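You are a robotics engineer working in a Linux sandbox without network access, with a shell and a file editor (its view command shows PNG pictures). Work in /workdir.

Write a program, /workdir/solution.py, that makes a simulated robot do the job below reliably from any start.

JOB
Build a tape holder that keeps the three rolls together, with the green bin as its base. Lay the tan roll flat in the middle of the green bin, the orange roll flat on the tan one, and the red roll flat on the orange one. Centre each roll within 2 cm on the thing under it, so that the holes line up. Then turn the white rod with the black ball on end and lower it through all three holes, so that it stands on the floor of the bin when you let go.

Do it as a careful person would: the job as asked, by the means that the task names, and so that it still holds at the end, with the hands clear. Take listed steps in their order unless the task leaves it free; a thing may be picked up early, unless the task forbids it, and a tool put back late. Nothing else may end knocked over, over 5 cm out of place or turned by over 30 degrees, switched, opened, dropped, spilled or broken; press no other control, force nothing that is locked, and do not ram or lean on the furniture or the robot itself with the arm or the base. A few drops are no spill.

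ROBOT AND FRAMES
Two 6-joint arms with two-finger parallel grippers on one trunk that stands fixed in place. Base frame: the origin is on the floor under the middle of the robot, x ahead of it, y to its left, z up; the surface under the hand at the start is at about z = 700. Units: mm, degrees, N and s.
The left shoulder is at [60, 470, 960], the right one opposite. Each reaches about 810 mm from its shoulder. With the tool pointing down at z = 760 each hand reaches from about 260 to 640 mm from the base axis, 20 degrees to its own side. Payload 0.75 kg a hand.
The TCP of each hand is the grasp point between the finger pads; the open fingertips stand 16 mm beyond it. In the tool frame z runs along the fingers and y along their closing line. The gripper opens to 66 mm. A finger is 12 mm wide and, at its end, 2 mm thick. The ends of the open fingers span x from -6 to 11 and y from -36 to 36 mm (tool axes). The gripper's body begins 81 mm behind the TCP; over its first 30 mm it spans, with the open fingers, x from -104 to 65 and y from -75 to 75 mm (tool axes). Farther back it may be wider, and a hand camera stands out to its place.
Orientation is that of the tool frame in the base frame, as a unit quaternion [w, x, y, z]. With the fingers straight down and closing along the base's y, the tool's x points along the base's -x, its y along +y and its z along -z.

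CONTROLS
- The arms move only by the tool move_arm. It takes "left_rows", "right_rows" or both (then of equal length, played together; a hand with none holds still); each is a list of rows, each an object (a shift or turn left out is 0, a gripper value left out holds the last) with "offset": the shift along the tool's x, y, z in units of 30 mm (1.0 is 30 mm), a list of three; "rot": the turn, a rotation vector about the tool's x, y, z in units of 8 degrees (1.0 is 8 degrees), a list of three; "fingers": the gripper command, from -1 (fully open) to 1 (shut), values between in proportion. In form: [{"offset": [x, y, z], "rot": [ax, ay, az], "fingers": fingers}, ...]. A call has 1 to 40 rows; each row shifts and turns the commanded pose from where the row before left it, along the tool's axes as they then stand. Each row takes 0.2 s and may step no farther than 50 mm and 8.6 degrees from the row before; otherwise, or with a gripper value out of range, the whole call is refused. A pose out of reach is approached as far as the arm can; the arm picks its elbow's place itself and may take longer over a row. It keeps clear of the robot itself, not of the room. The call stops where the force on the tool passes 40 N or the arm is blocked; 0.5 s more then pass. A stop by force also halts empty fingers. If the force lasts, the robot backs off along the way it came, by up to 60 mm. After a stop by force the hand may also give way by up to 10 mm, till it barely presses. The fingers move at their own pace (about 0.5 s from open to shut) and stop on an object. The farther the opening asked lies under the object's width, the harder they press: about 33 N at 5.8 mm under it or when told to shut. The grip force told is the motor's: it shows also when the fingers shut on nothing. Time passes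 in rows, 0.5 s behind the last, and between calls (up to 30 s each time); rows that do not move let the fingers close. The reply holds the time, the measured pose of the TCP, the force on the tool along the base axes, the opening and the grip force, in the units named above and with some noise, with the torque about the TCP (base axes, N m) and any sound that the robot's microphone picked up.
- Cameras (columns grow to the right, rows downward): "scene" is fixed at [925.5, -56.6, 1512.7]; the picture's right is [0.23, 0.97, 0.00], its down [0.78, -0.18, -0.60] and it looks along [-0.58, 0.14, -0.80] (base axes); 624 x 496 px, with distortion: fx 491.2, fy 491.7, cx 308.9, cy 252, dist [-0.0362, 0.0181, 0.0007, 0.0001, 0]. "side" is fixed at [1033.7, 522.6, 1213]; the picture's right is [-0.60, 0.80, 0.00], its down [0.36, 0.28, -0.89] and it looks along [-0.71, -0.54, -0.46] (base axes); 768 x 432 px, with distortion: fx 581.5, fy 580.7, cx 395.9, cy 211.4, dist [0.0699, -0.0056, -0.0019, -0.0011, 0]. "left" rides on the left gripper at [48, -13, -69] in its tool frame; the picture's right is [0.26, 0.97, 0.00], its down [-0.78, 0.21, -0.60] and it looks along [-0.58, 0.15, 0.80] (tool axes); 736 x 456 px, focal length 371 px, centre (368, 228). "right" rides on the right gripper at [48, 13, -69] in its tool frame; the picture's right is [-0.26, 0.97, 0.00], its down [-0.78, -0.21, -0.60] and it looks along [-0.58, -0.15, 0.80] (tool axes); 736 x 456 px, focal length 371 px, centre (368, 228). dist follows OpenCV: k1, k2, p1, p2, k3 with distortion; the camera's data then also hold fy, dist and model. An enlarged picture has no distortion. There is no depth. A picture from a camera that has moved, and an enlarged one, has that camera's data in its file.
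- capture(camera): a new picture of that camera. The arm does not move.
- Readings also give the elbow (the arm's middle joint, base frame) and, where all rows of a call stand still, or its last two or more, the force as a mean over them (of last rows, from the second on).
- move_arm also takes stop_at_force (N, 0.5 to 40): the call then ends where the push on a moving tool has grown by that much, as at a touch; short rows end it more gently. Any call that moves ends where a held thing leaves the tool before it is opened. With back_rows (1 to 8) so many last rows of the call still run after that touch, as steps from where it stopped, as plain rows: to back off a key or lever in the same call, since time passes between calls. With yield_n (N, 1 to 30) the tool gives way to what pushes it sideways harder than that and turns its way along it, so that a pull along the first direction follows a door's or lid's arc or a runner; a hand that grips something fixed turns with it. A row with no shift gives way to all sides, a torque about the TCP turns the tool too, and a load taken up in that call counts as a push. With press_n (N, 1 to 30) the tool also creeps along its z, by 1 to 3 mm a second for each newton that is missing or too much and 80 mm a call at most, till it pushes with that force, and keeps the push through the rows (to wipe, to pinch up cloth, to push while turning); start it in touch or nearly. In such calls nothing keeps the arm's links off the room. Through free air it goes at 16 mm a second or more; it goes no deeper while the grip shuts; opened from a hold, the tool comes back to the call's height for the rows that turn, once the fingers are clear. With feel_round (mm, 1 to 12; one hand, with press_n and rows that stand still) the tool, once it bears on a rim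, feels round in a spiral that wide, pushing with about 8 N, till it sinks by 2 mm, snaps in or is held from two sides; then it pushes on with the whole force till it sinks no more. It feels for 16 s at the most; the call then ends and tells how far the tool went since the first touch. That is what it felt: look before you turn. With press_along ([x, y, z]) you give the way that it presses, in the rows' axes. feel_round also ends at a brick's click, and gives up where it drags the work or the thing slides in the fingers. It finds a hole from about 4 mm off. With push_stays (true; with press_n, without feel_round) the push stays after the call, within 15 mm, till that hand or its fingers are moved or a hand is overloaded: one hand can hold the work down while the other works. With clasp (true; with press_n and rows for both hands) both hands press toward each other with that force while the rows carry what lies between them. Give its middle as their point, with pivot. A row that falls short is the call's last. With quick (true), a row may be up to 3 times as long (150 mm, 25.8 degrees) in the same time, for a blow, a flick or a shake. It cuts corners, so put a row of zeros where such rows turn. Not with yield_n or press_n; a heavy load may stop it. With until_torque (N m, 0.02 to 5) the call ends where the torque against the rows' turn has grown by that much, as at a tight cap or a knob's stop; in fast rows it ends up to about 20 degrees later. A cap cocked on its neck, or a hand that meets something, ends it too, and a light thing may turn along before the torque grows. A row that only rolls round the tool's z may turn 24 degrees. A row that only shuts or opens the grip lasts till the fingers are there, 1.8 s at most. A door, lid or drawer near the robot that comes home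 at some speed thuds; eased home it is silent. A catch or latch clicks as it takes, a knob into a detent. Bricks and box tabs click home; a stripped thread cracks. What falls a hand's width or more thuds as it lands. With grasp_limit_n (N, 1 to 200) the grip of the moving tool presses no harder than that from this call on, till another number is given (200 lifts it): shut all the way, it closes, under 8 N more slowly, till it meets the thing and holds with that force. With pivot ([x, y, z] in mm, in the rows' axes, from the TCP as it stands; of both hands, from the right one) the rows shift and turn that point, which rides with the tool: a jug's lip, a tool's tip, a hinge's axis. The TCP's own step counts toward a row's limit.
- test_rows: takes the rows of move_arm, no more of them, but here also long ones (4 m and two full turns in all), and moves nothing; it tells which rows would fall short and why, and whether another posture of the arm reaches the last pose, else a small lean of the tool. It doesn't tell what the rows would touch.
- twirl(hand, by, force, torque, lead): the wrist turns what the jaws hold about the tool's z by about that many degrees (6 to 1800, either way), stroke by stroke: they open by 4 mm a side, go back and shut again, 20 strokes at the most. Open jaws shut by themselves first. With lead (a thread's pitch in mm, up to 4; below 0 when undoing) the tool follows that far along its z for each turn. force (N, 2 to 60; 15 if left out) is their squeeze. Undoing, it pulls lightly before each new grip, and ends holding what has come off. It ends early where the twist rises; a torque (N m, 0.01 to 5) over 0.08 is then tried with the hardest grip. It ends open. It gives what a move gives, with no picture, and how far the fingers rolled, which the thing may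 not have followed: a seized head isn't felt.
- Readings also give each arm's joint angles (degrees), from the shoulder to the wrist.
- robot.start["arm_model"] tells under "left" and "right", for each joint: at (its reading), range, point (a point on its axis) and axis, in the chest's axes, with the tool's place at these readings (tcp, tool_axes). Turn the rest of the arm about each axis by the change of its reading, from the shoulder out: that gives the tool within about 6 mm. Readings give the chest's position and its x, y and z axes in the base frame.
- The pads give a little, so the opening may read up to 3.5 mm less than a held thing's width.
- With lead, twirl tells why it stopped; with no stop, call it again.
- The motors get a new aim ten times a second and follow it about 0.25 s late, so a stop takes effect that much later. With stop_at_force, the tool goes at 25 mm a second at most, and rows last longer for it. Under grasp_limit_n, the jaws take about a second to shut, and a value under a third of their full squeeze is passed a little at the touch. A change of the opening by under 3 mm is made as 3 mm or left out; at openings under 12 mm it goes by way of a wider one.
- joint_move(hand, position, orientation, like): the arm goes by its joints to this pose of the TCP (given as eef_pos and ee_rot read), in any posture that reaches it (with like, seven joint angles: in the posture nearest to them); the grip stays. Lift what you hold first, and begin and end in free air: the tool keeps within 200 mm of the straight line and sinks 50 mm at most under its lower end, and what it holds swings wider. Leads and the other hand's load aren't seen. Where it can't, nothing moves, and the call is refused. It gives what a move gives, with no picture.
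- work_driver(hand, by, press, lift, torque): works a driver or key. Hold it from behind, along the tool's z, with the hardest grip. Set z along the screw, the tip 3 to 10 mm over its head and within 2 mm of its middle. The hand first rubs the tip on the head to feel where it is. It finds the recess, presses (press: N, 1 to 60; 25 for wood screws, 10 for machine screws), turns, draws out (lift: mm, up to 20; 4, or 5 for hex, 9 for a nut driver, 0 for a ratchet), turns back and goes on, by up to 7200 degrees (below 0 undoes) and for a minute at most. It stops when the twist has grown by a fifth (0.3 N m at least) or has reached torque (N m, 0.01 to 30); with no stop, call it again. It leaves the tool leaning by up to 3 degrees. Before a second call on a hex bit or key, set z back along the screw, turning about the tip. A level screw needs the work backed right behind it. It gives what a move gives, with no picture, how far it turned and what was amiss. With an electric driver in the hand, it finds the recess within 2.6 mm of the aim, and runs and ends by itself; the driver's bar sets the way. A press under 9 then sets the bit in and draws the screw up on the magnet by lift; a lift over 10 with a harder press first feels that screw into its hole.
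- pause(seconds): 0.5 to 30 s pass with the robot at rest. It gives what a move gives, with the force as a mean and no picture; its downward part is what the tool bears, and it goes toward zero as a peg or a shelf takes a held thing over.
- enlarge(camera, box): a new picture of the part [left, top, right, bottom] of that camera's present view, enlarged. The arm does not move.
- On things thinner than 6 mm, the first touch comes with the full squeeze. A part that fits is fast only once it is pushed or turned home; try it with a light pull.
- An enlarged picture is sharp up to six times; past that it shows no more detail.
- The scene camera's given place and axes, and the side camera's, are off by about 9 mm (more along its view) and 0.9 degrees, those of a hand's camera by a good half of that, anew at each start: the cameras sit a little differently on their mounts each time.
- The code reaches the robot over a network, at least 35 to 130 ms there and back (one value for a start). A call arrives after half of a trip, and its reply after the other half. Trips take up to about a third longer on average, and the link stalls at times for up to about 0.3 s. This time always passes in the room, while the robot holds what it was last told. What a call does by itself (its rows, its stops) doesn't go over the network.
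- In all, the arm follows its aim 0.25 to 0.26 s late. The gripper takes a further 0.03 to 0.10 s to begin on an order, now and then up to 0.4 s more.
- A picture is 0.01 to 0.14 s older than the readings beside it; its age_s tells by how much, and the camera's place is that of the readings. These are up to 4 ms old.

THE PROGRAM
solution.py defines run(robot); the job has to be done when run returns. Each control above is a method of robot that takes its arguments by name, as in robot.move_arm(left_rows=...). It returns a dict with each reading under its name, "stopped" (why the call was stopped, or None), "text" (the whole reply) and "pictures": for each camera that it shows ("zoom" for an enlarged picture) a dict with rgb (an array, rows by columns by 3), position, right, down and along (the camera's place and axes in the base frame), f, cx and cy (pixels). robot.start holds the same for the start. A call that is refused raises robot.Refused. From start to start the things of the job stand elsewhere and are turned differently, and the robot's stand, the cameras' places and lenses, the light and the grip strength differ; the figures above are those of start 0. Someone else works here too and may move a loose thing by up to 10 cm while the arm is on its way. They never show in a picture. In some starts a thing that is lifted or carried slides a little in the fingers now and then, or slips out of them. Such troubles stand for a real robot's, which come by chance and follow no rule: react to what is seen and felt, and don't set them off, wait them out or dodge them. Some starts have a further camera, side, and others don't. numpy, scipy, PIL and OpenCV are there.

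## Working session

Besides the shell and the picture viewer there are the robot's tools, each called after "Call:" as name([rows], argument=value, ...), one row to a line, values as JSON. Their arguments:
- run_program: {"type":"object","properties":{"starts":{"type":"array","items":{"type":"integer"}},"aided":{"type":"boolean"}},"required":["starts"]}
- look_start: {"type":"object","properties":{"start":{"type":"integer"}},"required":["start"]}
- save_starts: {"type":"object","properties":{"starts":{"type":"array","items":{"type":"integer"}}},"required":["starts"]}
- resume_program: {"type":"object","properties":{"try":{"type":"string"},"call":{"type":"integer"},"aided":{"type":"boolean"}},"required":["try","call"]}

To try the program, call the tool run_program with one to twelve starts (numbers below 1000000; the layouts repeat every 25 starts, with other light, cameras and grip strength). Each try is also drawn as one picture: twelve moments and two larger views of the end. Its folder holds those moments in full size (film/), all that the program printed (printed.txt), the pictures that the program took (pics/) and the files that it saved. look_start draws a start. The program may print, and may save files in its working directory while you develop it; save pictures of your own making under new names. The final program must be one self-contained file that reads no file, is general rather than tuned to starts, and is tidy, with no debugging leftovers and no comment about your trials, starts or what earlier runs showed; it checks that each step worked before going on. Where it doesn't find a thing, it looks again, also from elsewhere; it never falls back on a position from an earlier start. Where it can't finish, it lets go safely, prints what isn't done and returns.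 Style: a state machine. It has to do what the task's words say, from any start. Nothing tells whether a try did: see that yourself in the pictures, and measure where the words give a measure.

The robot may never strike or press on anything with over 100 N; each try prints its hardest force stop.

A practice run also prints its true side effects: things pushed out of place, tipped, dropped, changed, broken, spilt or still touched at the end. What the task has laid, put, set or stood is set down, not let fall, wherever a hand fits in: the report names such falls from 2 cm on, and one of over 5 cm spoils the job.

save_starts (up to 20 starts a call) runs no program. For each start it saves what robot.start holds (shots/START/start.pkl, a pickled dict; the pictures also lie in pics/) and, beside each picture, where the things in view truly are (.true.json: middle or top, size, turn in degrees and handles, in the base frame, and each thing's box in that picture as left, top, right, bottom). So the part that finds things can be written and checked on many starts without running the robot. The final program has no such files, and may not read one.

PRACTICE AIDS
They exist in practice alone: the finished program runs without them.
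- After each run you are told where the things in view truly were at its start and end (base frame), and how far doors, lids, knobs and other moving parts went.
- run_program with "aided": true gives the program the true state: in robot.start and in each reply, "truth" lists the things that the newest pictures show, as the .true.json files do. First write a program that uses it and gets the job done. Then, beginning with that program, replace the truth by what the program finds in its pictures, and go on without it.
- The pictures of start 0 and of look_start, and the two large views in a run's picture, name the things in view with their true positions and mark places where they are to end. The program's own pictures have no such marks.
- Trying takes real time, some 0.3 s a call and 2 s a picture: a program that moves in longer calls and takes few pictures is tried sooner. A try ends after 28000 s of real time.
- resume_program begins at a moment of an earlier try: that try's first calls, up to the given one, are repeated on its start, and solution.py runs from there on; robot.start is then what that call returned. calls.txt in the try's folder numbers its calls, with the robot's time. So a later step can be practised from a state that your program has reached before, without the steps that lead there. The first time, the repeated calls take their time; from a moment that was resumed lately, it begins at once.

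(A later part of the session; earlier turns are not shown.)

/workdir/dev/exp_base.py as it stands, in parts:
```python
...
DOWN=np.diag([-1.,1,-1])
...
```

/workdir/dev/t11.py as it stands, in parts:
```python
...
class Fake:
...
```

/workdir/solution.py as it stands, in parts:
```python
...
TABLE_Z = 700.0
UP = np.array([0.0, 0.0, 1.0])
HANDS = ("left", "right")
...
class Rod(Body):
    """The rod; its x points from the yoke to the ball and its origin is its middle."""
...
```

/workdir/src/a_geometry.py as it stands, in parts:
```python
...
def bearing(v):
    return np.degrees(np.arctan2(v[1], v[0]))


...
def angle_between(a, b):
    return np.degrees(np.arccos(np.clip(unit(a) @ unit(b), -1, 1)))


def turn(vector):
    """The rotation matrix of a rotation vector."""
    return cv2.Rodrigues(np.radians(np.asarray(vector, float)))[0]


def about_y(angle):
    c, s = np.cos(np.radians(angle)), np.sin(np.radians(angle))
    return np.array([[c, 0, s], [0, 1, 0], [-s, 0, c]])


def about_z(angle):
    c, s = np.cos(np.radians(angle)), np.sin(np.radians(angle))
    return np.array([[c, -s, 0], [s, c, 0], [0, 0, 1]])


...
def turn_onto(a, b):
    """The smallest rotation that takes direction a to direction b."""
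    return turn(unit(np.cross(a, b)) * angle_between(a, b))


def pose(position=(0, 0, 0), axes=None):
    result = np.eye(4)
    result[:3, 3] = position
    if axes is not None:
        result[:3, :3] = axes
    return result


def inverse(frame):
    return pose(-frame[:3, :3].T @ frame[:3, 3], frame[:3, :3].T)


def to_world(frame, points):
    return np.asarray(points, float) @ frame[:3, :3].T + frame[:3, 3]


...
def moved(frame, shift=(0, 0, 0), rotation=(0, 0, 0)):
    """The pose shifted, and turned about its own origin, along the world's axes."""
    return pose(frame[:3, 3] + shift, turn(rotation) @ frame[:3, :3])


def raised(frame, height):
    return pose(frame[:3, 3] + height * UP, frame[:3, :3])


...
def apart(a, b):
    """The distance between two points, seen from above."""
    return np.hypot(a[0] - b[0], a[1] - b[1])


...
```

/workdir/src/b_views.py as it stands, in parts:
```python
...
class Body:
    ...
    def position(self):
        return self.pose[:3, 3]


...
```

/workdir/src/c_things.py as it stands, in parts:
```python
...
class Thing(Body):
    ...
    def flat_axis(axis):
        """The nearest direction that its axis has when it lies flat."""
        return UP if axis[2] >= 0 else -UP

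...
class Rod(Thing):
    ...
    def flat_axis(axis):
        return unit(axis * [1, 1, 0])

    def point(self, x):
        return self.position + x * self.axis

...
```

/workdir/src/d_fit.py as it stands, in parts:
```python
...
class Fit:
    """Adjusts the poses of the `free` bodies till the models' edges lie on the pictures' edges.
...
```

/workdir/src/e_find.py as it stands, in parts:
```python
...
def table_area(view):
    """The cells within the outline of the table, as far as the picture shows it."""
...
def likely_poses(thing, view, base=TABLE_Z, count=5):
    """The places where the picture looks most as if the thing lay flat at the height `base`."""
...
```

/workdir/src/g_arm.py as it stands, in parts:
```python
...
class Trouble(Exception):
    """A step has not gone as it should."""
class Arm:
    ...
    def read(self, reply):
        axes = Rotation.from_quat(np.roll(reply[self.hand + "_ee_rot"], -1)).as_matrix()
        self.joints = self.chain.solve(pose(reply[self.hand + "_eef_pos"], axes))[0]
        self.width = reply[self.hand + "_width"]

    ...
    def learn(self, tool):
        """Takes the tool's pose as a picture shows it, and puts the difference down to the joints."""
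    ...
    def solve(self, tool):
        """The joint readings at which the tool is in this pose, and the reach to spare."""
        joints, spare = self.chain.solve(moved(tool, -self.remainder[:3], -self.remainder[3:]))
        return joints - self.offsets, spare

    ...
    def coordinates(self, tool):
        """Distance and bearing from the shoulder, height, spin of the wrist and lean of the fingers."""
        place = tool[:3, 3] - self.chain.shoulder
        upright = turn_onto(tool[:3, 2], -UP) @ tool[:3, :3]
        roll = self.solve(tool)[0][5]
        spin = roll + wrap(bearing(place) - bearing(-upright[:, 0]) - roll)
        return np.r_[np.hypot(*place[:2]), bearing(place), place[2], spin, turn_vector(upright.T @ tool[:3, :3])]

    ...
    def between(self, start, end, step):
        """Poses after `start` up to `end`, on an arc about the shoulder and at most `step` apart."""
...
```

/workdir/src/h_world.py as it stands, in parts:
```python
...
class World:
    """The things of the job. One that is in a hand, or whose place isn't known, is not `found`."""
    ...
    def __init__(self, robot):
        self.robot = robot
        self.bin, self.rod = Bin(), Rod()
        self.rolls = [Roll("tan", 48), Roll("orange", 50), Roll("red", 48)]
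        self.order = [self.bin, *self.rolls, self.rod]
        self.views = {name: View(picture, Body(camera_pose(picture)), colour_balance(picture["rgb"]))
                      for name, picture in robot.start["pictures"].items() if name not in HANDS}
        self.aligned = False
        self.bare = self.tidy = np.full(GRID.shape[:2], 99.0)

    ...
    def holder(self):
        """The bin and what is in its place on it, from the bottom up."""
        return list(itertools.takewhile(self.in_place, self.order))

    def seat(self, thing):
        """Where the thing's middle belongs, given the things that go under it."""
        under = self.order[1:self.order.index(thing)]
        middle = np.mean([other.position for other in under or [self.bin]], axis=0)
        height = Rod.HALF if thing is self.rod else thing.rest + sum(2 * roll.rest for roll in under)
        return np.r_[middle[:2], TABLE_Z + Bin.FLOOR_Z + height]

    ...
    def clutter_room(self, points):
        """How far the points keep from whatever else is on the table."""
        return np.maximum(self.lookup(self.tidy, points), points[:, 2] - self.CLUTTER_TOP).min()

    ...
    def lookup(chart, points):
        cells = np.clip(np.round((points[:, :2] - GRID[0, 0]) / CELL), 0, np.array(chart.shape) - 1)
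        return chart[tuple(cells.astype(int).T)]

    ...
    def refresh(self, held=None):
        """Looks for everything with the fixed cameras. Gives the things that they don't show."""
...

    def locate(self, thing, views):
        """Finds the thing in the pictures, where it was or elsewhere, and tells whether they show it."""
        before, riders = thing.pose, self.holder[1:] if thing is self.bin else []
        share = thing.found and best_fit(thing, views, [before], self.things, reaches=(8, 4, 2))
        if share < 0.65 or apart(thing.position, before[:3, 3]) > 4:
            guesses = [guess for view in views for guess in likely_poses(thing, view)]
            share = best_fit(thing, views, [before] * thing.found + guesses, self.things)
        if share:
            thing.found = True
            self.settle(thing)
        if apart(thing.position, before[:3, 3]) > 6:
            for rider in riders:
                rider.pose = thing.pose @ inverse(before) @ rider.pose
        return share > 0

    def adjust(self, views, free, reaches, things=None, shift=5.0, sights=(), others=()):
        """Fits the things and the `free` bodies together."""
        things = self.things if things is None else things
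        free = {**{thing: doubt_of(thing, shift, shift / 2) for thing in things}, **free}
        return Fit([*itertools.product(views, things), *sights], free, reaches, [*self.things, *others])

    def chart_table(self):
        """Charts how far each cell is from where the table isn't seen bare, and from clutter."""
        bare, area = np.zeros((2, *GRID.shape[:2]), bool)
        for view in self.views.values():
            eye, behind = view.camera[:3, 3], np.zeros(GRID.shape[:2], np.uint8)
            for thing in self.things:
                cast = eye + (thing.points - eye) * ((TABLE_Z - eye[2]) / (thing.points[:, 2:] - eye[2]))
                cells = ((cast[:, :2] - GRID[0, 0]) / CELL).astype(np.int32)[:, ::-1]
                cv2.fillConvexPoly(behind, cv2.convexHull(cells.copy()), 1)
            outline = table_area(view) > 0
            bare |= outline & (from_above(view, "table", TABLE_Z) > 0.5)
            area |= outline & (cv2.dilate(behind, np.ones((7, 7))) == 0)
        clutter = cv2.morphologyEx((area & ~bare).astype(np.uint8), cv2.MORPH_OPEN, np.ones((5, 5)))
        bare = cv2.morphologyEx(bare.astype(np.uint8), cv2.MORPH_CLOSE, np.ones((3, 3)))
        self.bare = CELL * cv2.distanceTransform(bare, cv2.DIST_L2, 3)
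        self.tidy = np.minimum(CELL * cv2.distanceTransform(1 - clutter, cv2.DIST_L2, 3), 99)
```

View /workdir/dev/a.png

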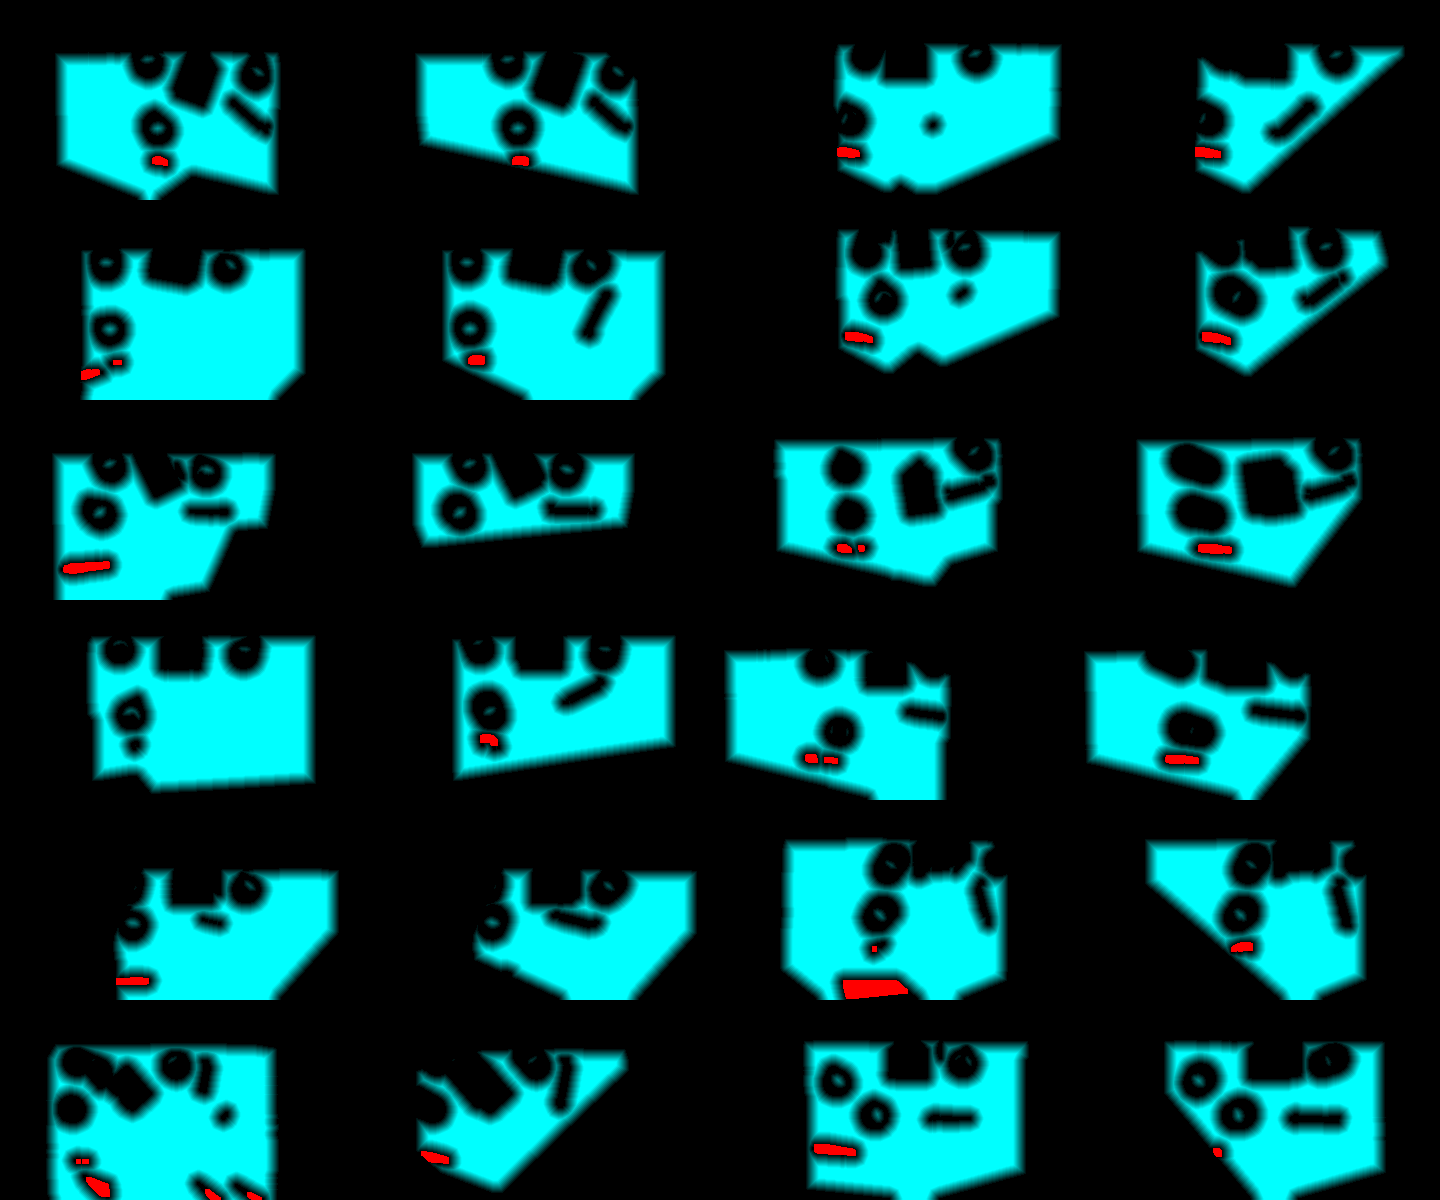

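```bash
cd /workdir && python3 - <<'E'
p='src/h_world.py';s=open(p).read()
s=s.replace("np.minimum(CELL * cv2.distanceTransform(1 - clutter, cv2.DIST_L2, 3), 99)","CELL * np.minimum(cv2.distanceTransform(1 - clutter, cv2.DIST_L2, 3), 25)")
s=s.replace("        self.aligned = False\n","        self.aligned = self.anchored = False\n")
s+='''
    # The hands' cameras

    def take_bearings(self, arm, target):
        """Learns from a picture of the target, and of what is near it, where the hand truly is."""
        view, believed = arm.view(), arm.tool
        leeway = 25 if arm.sighted else 75
        guesses, best = [believed], None
        if not arm.sighted:
            base = target.position[2] - target.rest
            guesses += [moved(believed, target.position - p[:3, 3]) for p in likely_poses(target, view, base, 3)]
        for guess in guesses:
            view.body.pose = guess
            fit = Fit([(view, thing) for thing in self.things], {view.body: [10, 10, 8, 4, 4, 4]},
                      (10, 5, 2.5) if arm.sighted else (25, 12, 6, 3), self.things)
            if apart(view.body.position, believed[:3, 3]) < leeway and (best is None or fit.merit() > best[0]):
                best = fit.merit(), view.body.pose
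        view.body.pose = best[1] if best else believed
        if not self.locate(target, [view], leeway) or not best:
            arm.sighted = False
            raise Trouble(f"the {arm.hand} hand's camera doesn't show the {target.name} where it was")
        self.adjust([view], {view.body: [5, 5, 5, 2, 2, 2]}, (3, 1.5), shift=2.0)
        if not self.anchored:  # The arm tells the hand's place better than the fixed cameras do.
            shift, self.anchored = (believed[:3, 3] - view.body.position) * [1, 1, 0], True
            for body in (view.body, *self.things, *(fixed.body for fixed in self.views.values())):
                body.pose = moved(body.pose, shift)
            self.chart_table()
        arm.learn(view.body.pose)
'''
s=s.replace('''    def locate(self, thing, views):''','''    def locate(self, thing, views, within=np.inf):''')
s=s.replace('''            guesses = [guess for view in views for guess in likely_poses(thing, view)]
''','''            guesses = [guess for view in views for guess in likely_poses(thing, view)
                       if apart(guess[:3, 3], before[:3, 3]) < within]
''')
open(p,'w').write(s)
E
cat > src/i_plan.py <<'E'

# ---------------------------------------------------------------- planning a move

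Grip = collections.namedtuple("Grip", "opening least most force")
WALL = Grip(opening=44, least=13, most=23, force=200)
TUBE = Grip(opening=38, least=20, most=29, force=200)
BALL = Grip(opening=56, least=35, most=44, force=10)  # So light that the rod pivots and comes to hang.
PAD = np.array([3.0, 0, 0])  # The middle between the finger pads, in the tool frame.
LEANS = (0, 10, -10, 20, -20, 30, -30, 42, -42)
HAND_BODY = np.array([*itertools.product(np.linspace(-104, 65, 6), np.linspace(-75, 75, 5), (-81, -111)),
                      *itertools.product((30, 70), (-35, 0, 35), (-50,)),
                      *itertools.product((-50, 50), (-50, 50), (-150, -200))], float)
# The tan roll has little play in the bin. It goes in tilted, nudges one long wall with its low
# side and then comes level: height over its seat, shift toward that wall, and tilt.
INTO_THE_BIN = ((74, 0, 8), (53, 0, 8), (51, 8, 8), (36, 5, 5), (22, 2.5, 0), (-1, 2.5, 0))


def finger_points(opening):
    sections = ((16, -1.3, 8.5, 1.5), (-6, -7, 13, 8.5), (-29, -12, 17, 15.6), (-55, -19, 22, 22))
    return np.array([(x, side * (opening / 2 + thickness), z)
                     for z, back, front, thickness in sections for x in (back, front) for side in (-1, 1)])


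def wall_grasps(roll):
    """For each way of holding the wall, the tool's poses round the ring, in the roll's frame."""
    for face, side, lean in itertools.product((np.eye(3), DOWN), (90, -90), LEANS):
        if (roll.pose[:3, :3] @ face)[2, 2] > -0.3:
            first = pose([roll.WALL_MIDDLE, 0, roll.rest - 17], about_z(side) @ DOWN @ about_y(lean)) @ pose(-PAD)
            yield [pose(axes=face @ about_z(angle)) @ first for angle in range(0, 360, 15)]


def rod_grasps(rod, grip):
    """The tool's poses at the ball or across the middle of the tube, in the rod's frame."""
    middle, sways = (rod.point(rod.BALL_X), (0, 8, -8)) if grip is BALL else (rod.position, (0, 12, -12, 24, -24))
    for yaw, sway, lean in itertools.product(range(0, 360, 30 if rod.tilt > 78 else 180), sways, LEANS):
        axes = about_z(bearing(rod.axis) + yaw) @ DOWN @ turn([sway, 0, 0]) @ about_y(lean)
        yield [inverse(rod.pose) @ pose(middle, axes) @ pose(-PAD - UP * (2 + abs(sway) / 4))]


class Move:
    """One arm's taking of one thing, to put it in the holder or, if `spot` is a pose, on the table there."""

    def __init__(self, world, arm, thing, grip, grasp, spot):
        self.world, self.arm, self.thing, self.grip, self.grasp, self.spot = world, arm, thing, grip, grasp, spot
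        self.held, self.hanging = inverse(grasp), grip is BALL
        self.yaw, self.side = 0.0, 1

    @property
    def into_bin(self):
        return self.spot is None and self.thing is self.world.rolls[0]

    @property
    def support(self):
        return self.world.order[self.world.order.index(self.thing) - 1]

    def rate(self, tools, opening):
        """How well the arm takes the poses and the hand fits in at the last of them."""
        ease = min(self.arm.ease(tool) for tool in tools)
        if ease < 0:
            return -np.inf
        fingers, body = to_world(tools[-1], finger_points(opening)), to_world(tools[-1], HAND_BODY)
        room = min(self.world.room(fingers, self.thing) - 2, self.world.room(body) - 8, body[:, 2].min() - TABLE_Z - 12)
        if room < 0 or fingers[:, 2].min() < TABLE_Z + 2.5:
            return -np.inf
        tidy = self.world.clutter_room(np.r_[fingers, body])
        return min(ease, 30) + 1.5 * min(room, 15) + 2 * min(tidy, 15) - 0.6 * angle_between(tools[-1][:3, 2], -UP)

    # Taking it

    @property
    def pick(self):
        return self.thing.pose @ self.grasp

    def way_up(self):
        """The tool's poses as it lifts the thing. The rod's ball rises on an arc, toward the foot if need be."""
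        pick = self.pick
        if not self.hanging:
            return [raised(pick, 35)]
        rise = max(TABLE_Z + Rod.HALF + Rod.BALL_X + 30 - pick[2, 3], 35)
        tops = {pull: moved(pick, rise * UP - pull * self.thing.axis * [1, 1, 0]) for pull in (0, 80, 160)}
        pull = max(tops, key=lambda pull: min(self.arm.ease(tops[pull]), 10))
        return [moved(pick, rise * np.sin(a) * UP - pull * (1 - np.cos(a)) * self.thing.axis * [1, 1, 0])
                for a in np.radians((15, 35, 60, 90))]

    def rate_pick(self):
        if self.arm.ease(self.pick) < 0:
            return -np.inf
        return self.rate([raised(self.pick, 70), self.way_up()[-1], self.pick], self.grip.opening)

    # Putting it down

    def holding(self, middle, yaw):
        """The tool's pose in which the thing is at `middle` and lies or stands as it is to."""
        axis = DOWN @ self.held[:3, :3] @ self.thing.AXIS
        aim = UP if self.grip is BALL else self.thing.flat_axis(axis)
        axes = about_z(yaw) @ turn_onto(axis, aim) @ DOWN
        return pose(middle - axes @ self.held[:3, 3], axes)

    def way_down(self):
        """The tool's poses from over the goal down to it."""
        world = self.world
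        middle = world.seat(self.thing) if self.spot is None else self.spot[:3, 3]
        if not self.into_bin:
            tool = self.holding(middle, self.yaw)
            depth = 2 * sum(roll.rest for roll in world.rolls) + 18 if self.grip is BALL else 28
            return [raised(tool, depth), raised(tool, -1.5)]
        tool = self.holding(middle, bearing(world.bin.pose[:3, 0]) + self.yaw)
        across = self.side * world.bin.pose[:3, 1]
        return [pose(middle + height * UP + shift * across, turn(tilt * np.cross(UP, across))) @ moved(tool, -middle)
                for height, shift, tilt in INTO_THE_BIN]

    def turns(self):
        """The yaws of the tool, and sides of the bin, with which the thing can be put down."""
        if self.into_bin:  # A flat of the roll is in the fingers; two other flats have to face the long walls.
            return itertools.product((72, 108, 252, 288), (1, -1))
        if self.grip is TUBE:
            axis = self.holding(UP, 0)[:3, :3] @ self.held[:3, 0]
            return [(bearing(self.spot[:3, 0]) - bearing(axis), 1)]
        return itertools.product(range(0, 360, 15), (1,))

    def rate_drop(self):
        way = self.way_down()
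        merit = self.rate(way, self.grip.most)
        eye = way[0] @ self.arm.mount
        in_sight = angle_between(eye[:3, 2], way[0][:3, 3] - 250 * UP - eye[:3, 3]) < 42
        return merit + 10 * in_sight

    def choose_drop(self, start):
        """Settles on the best way to put the thing down, coming from the pose `start`. Gives its merit."""
        spin, options = self.arm.coordinates(start)[3], []
        for self.yaw, self.side in self.turns():
            merit = self.rate_drop()
            if merit > -np.inf:
                merit -= 0.06 * abs(self.arm.coordinates(self.way_down()[0])[3] - spin)
            options.append((merit, self.yaw, self.side))
        merit, self.yaw, self.side = max(options)
        return merit

    def hang(self, lean):
        """Takes the rod to hang by its ball from a tool that leans so far."""
        axes = about_y(90 - lean)
        self.held = pose(PAD + 2 * UP - Rod.BALL_X * axes[:, 0], axes)

    def choose_hang(self):
        """Settles on a lean and yaw of the tool that also do if the rod hangs a little aslant."""
        leans, yaws = np.arange(-64, 65, 8), [yaw for yaw, _ in self.turns()]
        merits = np.zeros((len(leans), len(yaws)))
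        for (i, lean), (j, self.yaw) in itertools.product(enumerate(leans), enumerate(yaws)):
            self.hang(lean)
            merits[i, j] = self.rate_drop()
        merits = merits[1:-1] + np.maximum(np.minimum(merits[:-2], merits[2:]), -40)
        i, j = np.unravel_index(merits.argmax(), merits.shape)
        self.hang(leans[i + 1])
        self.yaw = yaws[j]
        return merits[i, j] / 2

    def load(self, tool):
        """Points on the thing while the tool holds it in that pose."""
        if self.hanging:
            ball = to_world(tool, PAD)
            return to_world(pose(ball - Rod.BALL_X * UP, about_y(-90)), Rod.hull)
        return to_world(tool @ self.held, self.thing.hull)


def route(world, arm, end, load=None, margin=32):
    """A low way for the tool to `end` that keeps the hand and its load clear of everything."""
    start = arm.tool
    hand = np.r_[finger_points(max(arm.opening, arm.width)), HAND_BODY]

    def room(tool):
        points = to_world(tool, hand) if load is None else np.r_[to_world(tool, hand), load(tool)]
        return min(world.room(points), world.clutter_room(points), points[:, 2].min() - TABLE_Z)

    tools, heights, ceilings = [start, *arm.between(start, end, 22)], [], []
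    for tool in tools:
        lifts = [lift for lift in range(0, 260, 8) if lift == 0 or arm.ease(raised(tool, lift)) > -6]
        lift = next((lift for lift in lifts if room(raised(tool, lift)) >= margin), lifts[-1])
        if room(raised(tool, lift)) < 6 or (tool is not start and arm.ease(raised(tool, lift)) < -12):
            raise Trouble(f"the {arm.hand} arm has no clear way to where it is to go")
        heights.append(tool[2, 3] + lift)
        ceilings.append(tool[2, 3] + lifts[-1])
    steps = np.arange(len(tools))
    heights = np.minimum(np.max(np.array(heights) - 14 * abs(steps - steps[:, None]), axis=1), ceilings)
    return [*(raised(tool, height - tool[2, 3]) for tool, height in zip(tools, heights)), end]


class Planner:
    def __init__(self, world, arms):
        self.world, self.arms = world, arms
        self.hangs = {}

    def grips(self, thing, spot):
        if isinstance(thing, Roll):
            return [(WALL, grasps) for grasps in wall_grasps(thing)]
        grip = BALL if spot is None else TUBE
        return [(grip, grasps) for grasps in rod_grasps(thing, grip)]

    def direct(self, thing, spot=None):
        """The best single move of the thing into the holder or onto the spot, with its merit."""
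        best = -np.inf, None
        for arm, (grip, grasps) in itertools.product(self.arms, self.grips(thing, spot)):
            moves = [Move(self.world, arm, thing, grip, grasp, spot) for grasp in grasps]
            merit, move = max(((move.rate_pick(), move) for move in moves), key=lambda option: option[0])
            if merit == -np.inf or (move.into_bin and angle_between(move.grasp[:3, 2], UP) % 180 > 21
                                    and angle_between(move.grasp[:3, 2], -UP) > 21):
                continue
            if grip is BALL:
                if arm not in self.hangs:
                    self.hangs[arm] = move.choose_hang(), move.held, move.yaw
                more, move.held, move.yaw = self.hangs[arm]
            else:
                more = move.choose_drop(move.pick)
            if merit + more > best[0]:
                best = merit + more, move
        return best

    def spots(self, thing):
        """Poses in which the thing would lie on bare table with room round it, the handiest first."""
        world, spots = self.world, []
        for place, yaw in itertools.product(GRID[::7, ::7].reshape(-1, 2), thing.yaws[::4]):
            spot = pose([*place, TABLE_Z + thing.rest], about_z(yaw))
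            handle = to_world(spot, [Rod.BALL_X * (thing is world.rod), 0, 0])
            reach = min(apart(handle, arm.chain.shoulder) for arm in self.arms)
            if 260 < reach < 590 and world.lookup(world.bare, spot[None, :3, 3]) > 20:
                points = to_world(spot, thing.hull)
                if world.lookup(world.bare, points).min() > 14 and world.room(points, thing) > 28:
                    spots.append((apart(place, thing.position) + 0.5 * apart(handle, world.bin.position), spot))
        return [spot for _, spot in sorted(spots, key=lambda option: option[0])]

    def relay(self, thing, onward=True):
        """A move of the thing to a spot on the table; if `onward`, to one from which it can go into the holder."""
        here, options = thing.pose, []
        for spot in self.spots(thing)[:400]:
            thing.pose = spot
            further = self.direct(thing)[0] if onward else 0.0
            thing.pose = here
            if further > -np.inf:
                merit, move = self.direct(thing, spot)
                if move:
                    options.append((merit + further, move))
            if len(options) >= 8:
                break
        return max(options, key=lambda option: option[0], default=(-np.inf, None))
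E
cat > dev/t12.py <<'E'
import sys;sys.path.insert(0,'/workdir/dev')
from t11 import *
def desc(m,merit):
    if m is None: return 'NONE'
    a=m.arm;c=a.coordinates(m.pick);w=m.way_down();d=a.coordinates(w[-1])
    return f"{a.hand} {merit:.0f} pick r{c[0]:.0f} spin{c[3]:.0f} lean{c[4]:.0f},{c[5]:.0f} ease{a.ease(m.pick):.0f} -> r{d[0]:.0f} spin{d[3]:.0f} lean{d[4]:.0f},{d[5]:.0f} ease{min(a.ease(t) for t in w):.0f} q{a.solve(w[-1])[0].round()}"
for n in map(int,sys.argv[1:]):
    r=Fake(n);W=World(r);W.refresh()
    sh=(r.T['bin'].position-W.bin.position)*[1,1,0]
    for b in(*W.things,*(v.body for v in W.views.values())): b.pose=moved(b.pose,sh)
    W.chart_table();arms=[Arm(r,h) for h in HANDS]
    for th in W.order[1:]:
        t0=time.time();P=Planner(W,arms);merit,m=P.direct(th)
        if m is None:
            merit,m=P.relay(th);print(n,th.name,'RELAY',desc(m,merit),m and m.spot[:2,3],'%.1fs'%(time.time()-t0))
            if m: th.pose=m.spot;merit,m=P.direct(th)
        print(n,th.name,desc(m,merit),'%.1fs'%(time.time()-t0))
        cells=np.linalg.norm(GRID-th.position[:2],axis=-1)<75
        th.pose=pose(W.seat(th))
        b=((W.bare>0)|cells&(W.lookup(W.bare,np.c_[GRID.reshape(-1,2),np.zeros(GRID.size//2)]).reshape(cells.shape)>=0)).astype(np.uint8)
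        b&=np.max([table_area(v) for v in W.views.values()],axis=0);W.bare=CELL*cv2.distanceTransform(b,cv2.DIST_L2,3)
E
(python3 dev/t12.py $(seq 0 12) > /tmp/a.txt 2>&1 &) ; timeout 550 python3 dev/t12.py $(seq 13 24) > /tmp/b.txt 2>&1; sleep 5; cat /tmp/a.txt /tmp/b.txt
```

```text
0 tan roll left 151 pick r415 spin-113 lean-0,-0 ease50 -> r571 spin-132 lean0,0 ease24 q[ -44.   62.   50.    0.   68. -132.] 0.4s
0 orange roll right 135 pick r410 spin-115 lean-0,20 ease38 -> r621 spin-142 lean0,20 ease26 q[  57.   57.   52.  -16.   57. -131.] 0.6s
0 red roll right 124 pick r658 spin160 lean0,30 ease20 -> r625 spin149 lean-0,30 ease49 q[ 54.  48.  64.  24.  46. 130.] 0.1s
0 rod left 158 pick r526 spin-77 lean0,0 ease69 -> r539 spin147 lean-0,24 ease39 q[-53.  29.  85.  20.  48. 131.] 0.2s
1 tan roll left 158 pick r345 spin-79 lean0,-0 ease30 -> r565 spin-78 lean0,0 ease30 q[-60.  60.  53.   0.  66. -78.] 0.3s
1 orange roll right 169 pick r442 spin-38 lean0,-0 ease58 -> r543 spin27 lean0,0 ease50 q[57. 50. 64.  0. 66. 27.] 0.6s
1 red roll right 170 pick r555 spin-26 lean-0,0 ease40 -> r545 spin-24 lean0,0 ease41 q[ 66.  46.  61.   0.  73. -24.] 0.4s
1 rod left 163 pick r535 spin16 lean-0,-0 ease60 -> r519 spin-149 lean-0,16 ease30 q[ -55.   29.   84.  -11.   55. -140.] 0.2s
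2 tan roll left 151 pick r462 spin51 lean0,0 ease63 -> r554 spin-64 lean0,0 ease42 q[-57.  58.  59.   0.  63. -64.] 0.4s
2 orange roll right 169 pick r393 spin113 lean-0,0 ease44 -> r561 spin43 lean0,0 ease32 q[58. 54. 55.  0. 70. 43.] 0.6s
2 red roll right 170 pick r561 spin-56 lean0,-0 ease34 -> r491 spin-63 lean0,0 ease94 q[ 57.  36.  81.   0.  63. -63.] 0.5s
2 rod left 149 pick r493 spin-1 lean-0,-0 ease72 -> r592 spin-149 lean-0,40 ease48 q[ -51.   34.   82.  -41.   38. -113.] 0.2s
3 tan roll left 158 pick r389 spin54 lean0,0 ease42 -> r525 spin48 lean0,0 ease70 q[-54.  52.  71.   0.  57.  48.] 0.4s
3 orange roll right 163 pick r477 spin124 lean0,-0 ease69 -> r562 spin-38 lean0,0 ease31 q[ 67.  55.  55.   0.  71. -38.] 0.6s
3 red roll right 155 pick r589 spin-131 lean0,10 ease28 -> r554 spin-135 lean-0,10 ease56 q[  63.   44.   67.   -8.   63. -129.] 0.3s
3 rod left 168 pick r433 spin32 lean-0,-0 ease53 -> r494 spin-57 lean0,-8 ease34 q[-60.  29.  81.   8.  66. -63.] 0.2s
4 tan roll left 130 pick r438 spin66 lean-0,-10 ease47 -> r615 spin19 lean-0,-10 ease13 q[-62.  66.  43.  -4.  62.  21.] 0.3s
4 orange roll right 173 pick r406 spin-60 lean-0,0 ease47 -> r554 spin-57 lean0,0 ease39 q[ 48.  53.  59.   0.  69. -57.] 0.6s
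4 red roll right 170 pick r560 spin108 lean0,-0 ease35 -> r556 spin109 lean0,0 ease30 q[ 49.  49.  55.   0.  75. 109.] 0.5s
4 rod left 140 pick r549 spin-117 lean0,-0 ease45 -> r627 spin151 lean-0,48 ease40 q[-67.  39.  78.  54.  34. 104.] 0.2s
5 tan roll left 151 pick r348 spin-107 lean-0,0 ease31 -> r556 spin16 lean0,0 ease39 q[-47.  58.  58.   0.  64.  16.] 0.3s
5 orange roll right 113 pick r363 spin-112 lean-0,30 ease44 -> r671 spin-160 lean0,30 ease17 q[  53.   62.   46.  -16.   45. -149.] 0.4s
5 red roll right 116 pick r540 spin140 lean0,30 ease34 -> r672 spin161 lean-0,30 ease13 q[ 53.  58.  45.  14.  50. 152.] 0.3s
5 rod left 145 pick r496 spin-137 lean-8,10 ease72 -> r566 spin-148 lean0,32 ease45 q[ -36.   32.   84.  -29.   43. -123.] 0.2s
6 tan roll left 153 pick r379 spin52 lean0,0 ease39 -> r563 spin134 lean0,0 ease33 q[-63.  60.  54.   0.  66. 134.] 0.4s
6 orange roll right 169 pick r374 spin-44 lean-0,0 ease39 -> r530 spin26 lean0,0 ease63 q[56. 48. 69.  0. 64. 26.] 0.5s
6 red roll right 170 pick r560 spin-36 lean-0,0 ease35 -> r521 spin-41 lean0,0 ease65 q[ 64.  41.  71.   0.  68. -41.] 0.4s
6 rod left 143 pick r604 spin26 lean-0,-10 ease21 -> r533 spin-134 lean-0,24 ease43 q[ -52.   31.   83.  -24.   54. -116.] 0.2s
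7 tan roll left 149 pick r477 spin47 lean-0,0 ease68 -> r567 spin-75 lean0,0 ease28 q[-56.  61.  52.   0.  67. -75.] 0.4s
7 orange roll right 169 pick r382 spin-75 lean-0,0 ease41 -> r563 spin-139 lean0,0 ease30 q[  56.   55.   54.    0.   71. -139.] 0.5s
7 red roll right 156 pick r590 spin134 lean0,10 ease29 -> r501 spin130 lean-0,10 ease75 q[ 52.  34.  85.  10.  55. 122.] 0.4s
7 rod left 132 pick r598 spin-111 lean8,20 ease42 -> r608 spin152 lean0,40 ease41 q[-64.  36.  79.  38.  36. 120.] 0.1s
8 tan roll left 153 pick r460 spin54 lean-0,-0 ease63 -> r535 spin-25 lean0,0 ease35 q[-43.  54.  67.   0.  59. -25.] 0.4s
8 orange roll right 136 pick r421 spin82 lean-0,20 ease70 -> r621 spin148 lean0,20 ease31 q[ 55.  56.  54.  14.  54. 138.] 0.4s
8 red roll right 137 pick r551 spin92 lean-0,20 ease41 -> r621 spin148 lean0,20 ease25 q[ 55.  52.  53.  13.  59. 140.] 0.3s
8 rod RELAY left 311 pick r603 spin-106 lean12,10 ease40 -> r496 spin-41 lean-0,10 ease71 q[-26.  53.  71.  -7.  63. -35.] [492. 232.] 2.3s
8 rod left 157 pick r433 spin132 lean0,0 ease53 -> r549 spin147 lean-0,24 ease38 q[-53.  31.  82.  19.  50. 131.] 2.4s
9 tan roll left 156 pick r336 spin-83 lean-0,-0 ease28 -> r470 spin-73 lean0,0 ease67 q[-51.  43.  89.   0.  48. -73.] 0.4s
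9 orange roll left 172 pick r553 spin86 lean0,-0 ease42 -> r384 spin101 lean0,0 ease57 q[-49.  25. 112.   0.  43. 101.] 0.8s
9 red roll right 128 pick r605 spin-134 lean0,30 ease47 -> r648 spin-147 lean0,30 ease25 q[  68.   54.   52.  -23.   52. -131.] 0.2s
9 rod left 167 pick r561 spin-29 lean0,-10 ease63 -> r430 spin-49 lean0,0 ease45 q[-49.  21.  96.  -0.  64. -49.] 0.3s
10 tan roll right 156 pick r518 spin132 lean0,-0 ease56 -> r439 spin102 lean0,0 ease58 q[ 35.  39.  98.   0.  43. 102.] 0.5s
10 orange roll right 173 pick r345 spin99 lean0,-0 ease31 -> r528 spin93 lean0,0 ease65 q[33. 47. 70.  0. 63. 93.] 0.6s
10 red roll right 170 pick r530 spin-86 lean-0,0 ease65 -> r529 spin-86 lean0,0 ease57 q[ 34.  43.  68.   0.  69. -86.] 0.6s
10 rod RELAY left 333 pick r534 spin-32 lean0,0 ease61 -> r555 spin116 lean-0,-0 ease40 q[-52.  60.  58.  -0.  62. 116.] [408.  36.] 2.6s
10 rod right 167 pick r555 spin-130 lean8,0 ease47 -> r484 spin93 lean0,0 ease30 q[33. 30. 80.  0. 70. 93.] 2.7s
11 tan roll left 155 pick r374 spin-120 lean-0,-0 ease38 -> r532 spin-73 lean0,0 ease63 q[-56.  53.  68.   0.  59. -73.] 0.4s
11 orange roll right 161 pick r480 spin-65 lean-0,-0 ease70 -> r566 spin92 lean0,0 ease28 q[62. 56. 53.  0. 71. 92.] 0.5s
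11 red roll right 145 pick r606 spin140 lean0,20 ease40 -> r579 spin140 lean-0,20 ease60 q[ 61.  44.  69.  17.  54. 127.] 0.3s
11 rod left 160 pick r592 spin-119 lean8,0 ease27 -> r492 spin-54 lean0,-8 ease37 q[-57.  29.  82.   7.  65. -60.] 0.2s
12 tan roll left 150 pick r431 spin57 lean0,-0 ease54 -> r562 spin-75 lean0,0 ease34 q[-57.  60.  55.   0.  65. -75.] 0.4s
12 orange roll right 169 pick r445 spin-61 lean0,0 ease59 -> r559 spin-138 lean0,0 ease34 q[  57.   54.   56.    0.   70. -138.] 0.6s
12 red roll right 160 pick r570 spin85 lean0,-0 ease25 -> r489 spin82 lean0,0 ease96 q[52. 35. 82.  0. 63. 82.] 0.4s
12 rod left 147 pick r547 spin-22 lean-0,-0 ease48 -> r602 spin152 lean0,40 ease44 q[-65.  36.  80.  39.  36. 119.] 0.2s
13 tan roll left 156 pick r389 spin-109 lean0,-0 ease42 -> r553 spin-71 lean0,0 ease42 q[-53.  57.  59.   0.  63. -71.] 0.4s
13 orange roll right 144 pick r482 spin28 lean0,10 ease82 -> r589 spin-123 lean0,10 ease22 q[  60.   57.   50.   -9.   68. -116.] 0.4s
13 red roll left 99 pick r659 spin-19 lean-0,-30 ease22 -> r489 spin-32 lean-0,-30 ease33 q[-54.  25. 106.  39.  30. -70.] 0.1s
13 rod left 163 pick r538 spin119 lean-0,0 ease57 -> r509 spin-126 lean-0,16 ease38 q[ -46.   30.   82.  -16.   61. -114.] 0.2s
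14 tan roll left 153 pick r438 spin57 lean0,0 ease56 -> r569 spin28 lean0,0 ease27 q[-45.  61.  51.   0.  67.  28.] 0.4s
14 orange roll right 138 pick r420 spin-97 lean0,20 ease58 -> r600 spin-127 lean-0,20 ease32 q[  59.   56.   55.  -20.   60. -112.] 0.4s
14 red roll right 145 pick r601 spin139 lean0,20 ease43 -> r603 spin133 lean-0,20 ease30 q[ 53.  51.  55.  18.  62. 121.] 0.3s
14 rod left 123 pick r617 spin103 lean-8,10 ease4 -> r545 spin146 lean-0,24 ease41 q[-55.  31.  83.  20.  50. 130.] 0.2s
15 tan roll left 146 pick r377 spin39 lean-0,0 ease39 -> r567 spin-128 lean0,0 ease28 q[ -47.   61.   52.    0.   67. -128.] 0.3s
15 orange roll right 136 pick r361 spin118 lean0,30 ease38 -> r637 spin143 lean-0,30 ease34 q[ 47.  57.  56.  27.  48. 122.] 0.4s
15 red roll right 134 pick r582 spin146 lean0,30 ease36 -> r637 spin143 lean-0,30 ease30 q[ 47.  53.  55.  26.  53. 125.] 0.3s
15 rod left 148 pick r436 spin1 lean0,-0 ease54 -> r604 spin-150 lean0,40 ease42 q[ -37.   36.   79.  -39.   38. -117.] 0.1s
16 tan roll left 156 pick r383 spin-104 lean0,-0 ease40 -> r548 spin-64 lean0,0 ease47 q[-59.  56.  61.   0.  62. -64.] 0.4s
16 orange roll right 167 pick r475 spin-55 lean-0,-0 ease68 -> r554 spin43 lean0,0 ease39 q[58. 53. 59.  0. 69. 43.] 0.5s
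16 red roll right 170 pick r536 spin139 lean0,0 ease42 -> r551 spin140 lean0,0 ease35 q[ 65.  48.  58.   0.  74. 140.] 0.4s
16 rod RELAY left 307 pick r621 spin-135 lean12,10 ease27 -> r557 spin-72 lean-0,10 ease26 q[-25.  63.  51. -10.  70. -65.] [548. 204.] 2.4s
16 rod left 159 pick r537 spin99 lean0,0 ease58 -> r507 spin-132 lean-0,16 ease44 q[ -52.   28.   84.  -15.   58. -120.] 2.4s
17 tan roll left 152 pick r418 spin65 lean0,0 ease50 -> r570 spin30 lean0,0 ease26 q[-52.  62.  51.   0.  68.  30.] 0.4s
17 orange roll right 164 pick r443 spin131 lean0,-0 ease58 -> r556 spin-28 lean0,0 ease37 q[ 62.  53.  58.   0.  69. -28.] 0.5s
17 red roll right 170 pick r564 spin126 lean0,-0 ease31 -> r535 spin120 lean0,0 ease51 q[ 60.  44.  65.   0.  71. 120.] 0.4s
17 rod left 151 pick r574 spin109 lean-8,0 ease47 -> r545 spin-146 lean-0,24 ease42 q[ -50.   31.   82.  -20.   50. -129.] 0.2s
18 tan roll left 155 pick r376 spin-122 lean-0,-0 ease39 -> r534 spin-62 lean0,0 ease62 q[-54.  53.  68.   0.  59. -62.] 0.4s
18 orange roll right 148 pick r417 spin-111 lean0,20 ease43 -> r595 spin-121 lean-0,20 ease32 q[  65.   56.   55.  -21.   62. -107.] 0.5s
18 red roll right 144 pick r541 spin-120 lean-0,20 ease67 -> r602 spin-137 lean0,20 ease35 q[  63.   50.   58.  -17.   60. -125.] 0.3s
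18 rod left 163 pick r569 spin140 lean-0,0 ease25 -> r494 spin-111 lean-0,8 ease30 q[ -48.   30.   80.   -8.   68. -105.] 0.2s
19 tan roll left 143 pick r502 spin54 lean-0,-0 ease77 -> r569 spin-138 lean0,0 ease26 q[ -62.   62.   51.    0.   68. -138.] 0.3s
19 orange roll right 173 pick r415 spin128 lean0,0 ease50 -> r553 spin126 lean0,0 ease40 q[ 51.  52.  59.   0.  68. 126.] 0.6s
19 red roll right 169 pick r546 spin108 lean0,0 ease49 -> r553 spin126 lean0,0 ease33 q[ 51.  49.  57.   0.  74. 126.] 0.6s
19 rod RELAY left 253 pick r674 spin131 lean-24,19 ease9 -> r517 spin-54 lean0,20 ease35 q[-37.  62.  56. -15.  77. -43.] [436. 120.] 6.0s
19 rod left 149 pick r470 spin117 lean0,0 ease64 -> r601 spin150 lean0,40 ease45 q[-67.  36.  80.  40.  37. 117.] 6.0s
20 tan roll left 155 pick r340 spin86 lean0,0 ease29 -> r476 spin46 lean0,0 ease60 q[-51.  44.  88.   0.  48.  46.] 0.3s
20 orange roll right 137 pick r424 spin-68 lean0,10 ease66 -> r596 spin128 lean0,10 ease19 q[ 66.  59.  48.   9.  68. 123.] 0.5s
20 red roll right 145 pick r583 spin153 lean0,20 ease43 -> r604 spin144 lean-0,20 ease39 q[ 65.  49.  59.  15.  57. 133.] 0.3s
20 rod left 171 pick r567 spin146 lean-0,0 ease28 -> r445 spin-69 lean0,0 ease42 q[-54.  23.  91.  -0.  66. -69.] 0.2s
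21 tan roll left 155 pick r418 spin-125 lean-0,-0 ease50 -> r552 spin-75 lean0,0 ease44 q[-57.  57.  60.   0.  63. -75.] 0.4s
21 orange roll right 167 pick r490 spin-42 lean0,0 ease73 -> r557 spin59 lean0,0 ease36 q[59. 53. 57.  0. 69. 59.] 0.6s
21 red roll right 163 pick r563 spin57 lean-0,-0 ease32 -> r553 spin-72 lean0,0 ease34 q[ 63.  48.  57.   0.  74. -72.] 0.5s
21 rod left 158 pick r554 spin113 lean-8,-0 ease66 -> r507 spin-130 lean-0,16 ease43 q[ -50.   29.   84.  -15.   59. -118.] 0.2s
22 tan roll left 148 pick r400 spin-121 lean-0,-0 ease45 -> r550 spin51 lean0,0 ease46 q[-57.  57.  61.   0.  62.  51.] 0.4s
22 orange roll right 164 pick r430 spin-37 lean-0,0 ease54 -> r537 spin115 lean0,0 ease56 q[ 55.  49.  66.   0.  65. 115.] 0.6s
22 red roll right 170 pick r520 spin130 lean0,-0 ease60 -> r543 spin131 lean0,0 ease44 q[ 56.  46.  62.   0.  72. 131.] 0.4s
22 rod RELAY left 283 pick r625 spin-117 lean12,10 ease20 -> r547 spin-76 lean-0,10 ease38 q[-29.  60.  57. -10.  66. -68.] [520. 176.] 3.6s
22 rod left 136 pick r533 spin-84 lean8,10 ease67 -> r582 spin-144 lean-0,40 ease53 q[ -45.   34.   83.  -44.   41. -107.] 3.7s
23 tan roll left 96 pick r558 spin-90 lean0,20 ease32 -> r603 spin108 lean0,20 ease1 q[-61.  68.  40.  21.  69.  94.] 0.3s
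23 orange roll right 168 pick r442 spin-66 lean0,-0 ease58 -> r542 spin13 lean0,0 ease51 q[43. 50. 64.  0. 66. 13.] 0.5s
23 red roll right 168 pick r559 spin38 lean-0,-0 ease36 -> r546 spin-8 lean0,0 ease40 q[52. 47. 60.  0. 73. -8.] 0.5s
23 rod left 133 pick r558 spin11 lean-0,-10 ease64 -> r645 spin155 lean-0,48 ease34 q[-62.  41.  74.  49.  32. 112.] 0.1s
24 tan roll left 157 pick r422 spin46 lean0,-0 ease52 -> r557 spin33 lean0,0 ease39 q[-56.  58.  57.   0.  64.  33.] 0.4s
24 orange roll right 170 pick r417 spin-65 lean-0,0 ease51 -> r556 spin-4 lean0,0 ease37 q[56. 53. 58.  0. 69. -4.] 0.5s
24 red roll right 166 pick r515 spin-69 lean-0,0 ease80 -> r556 spin-4 lean0,0 ease31 q[56. 49. 56.  0. 75. -4.] 0.5s
24 rod left 144 pick r606 spin-129 lean8,20 ease50 -> r530 spin-134 lean-0,24 ease45 q[ -52.   30.   83.  -24.   54. -115.] 0.2s
```

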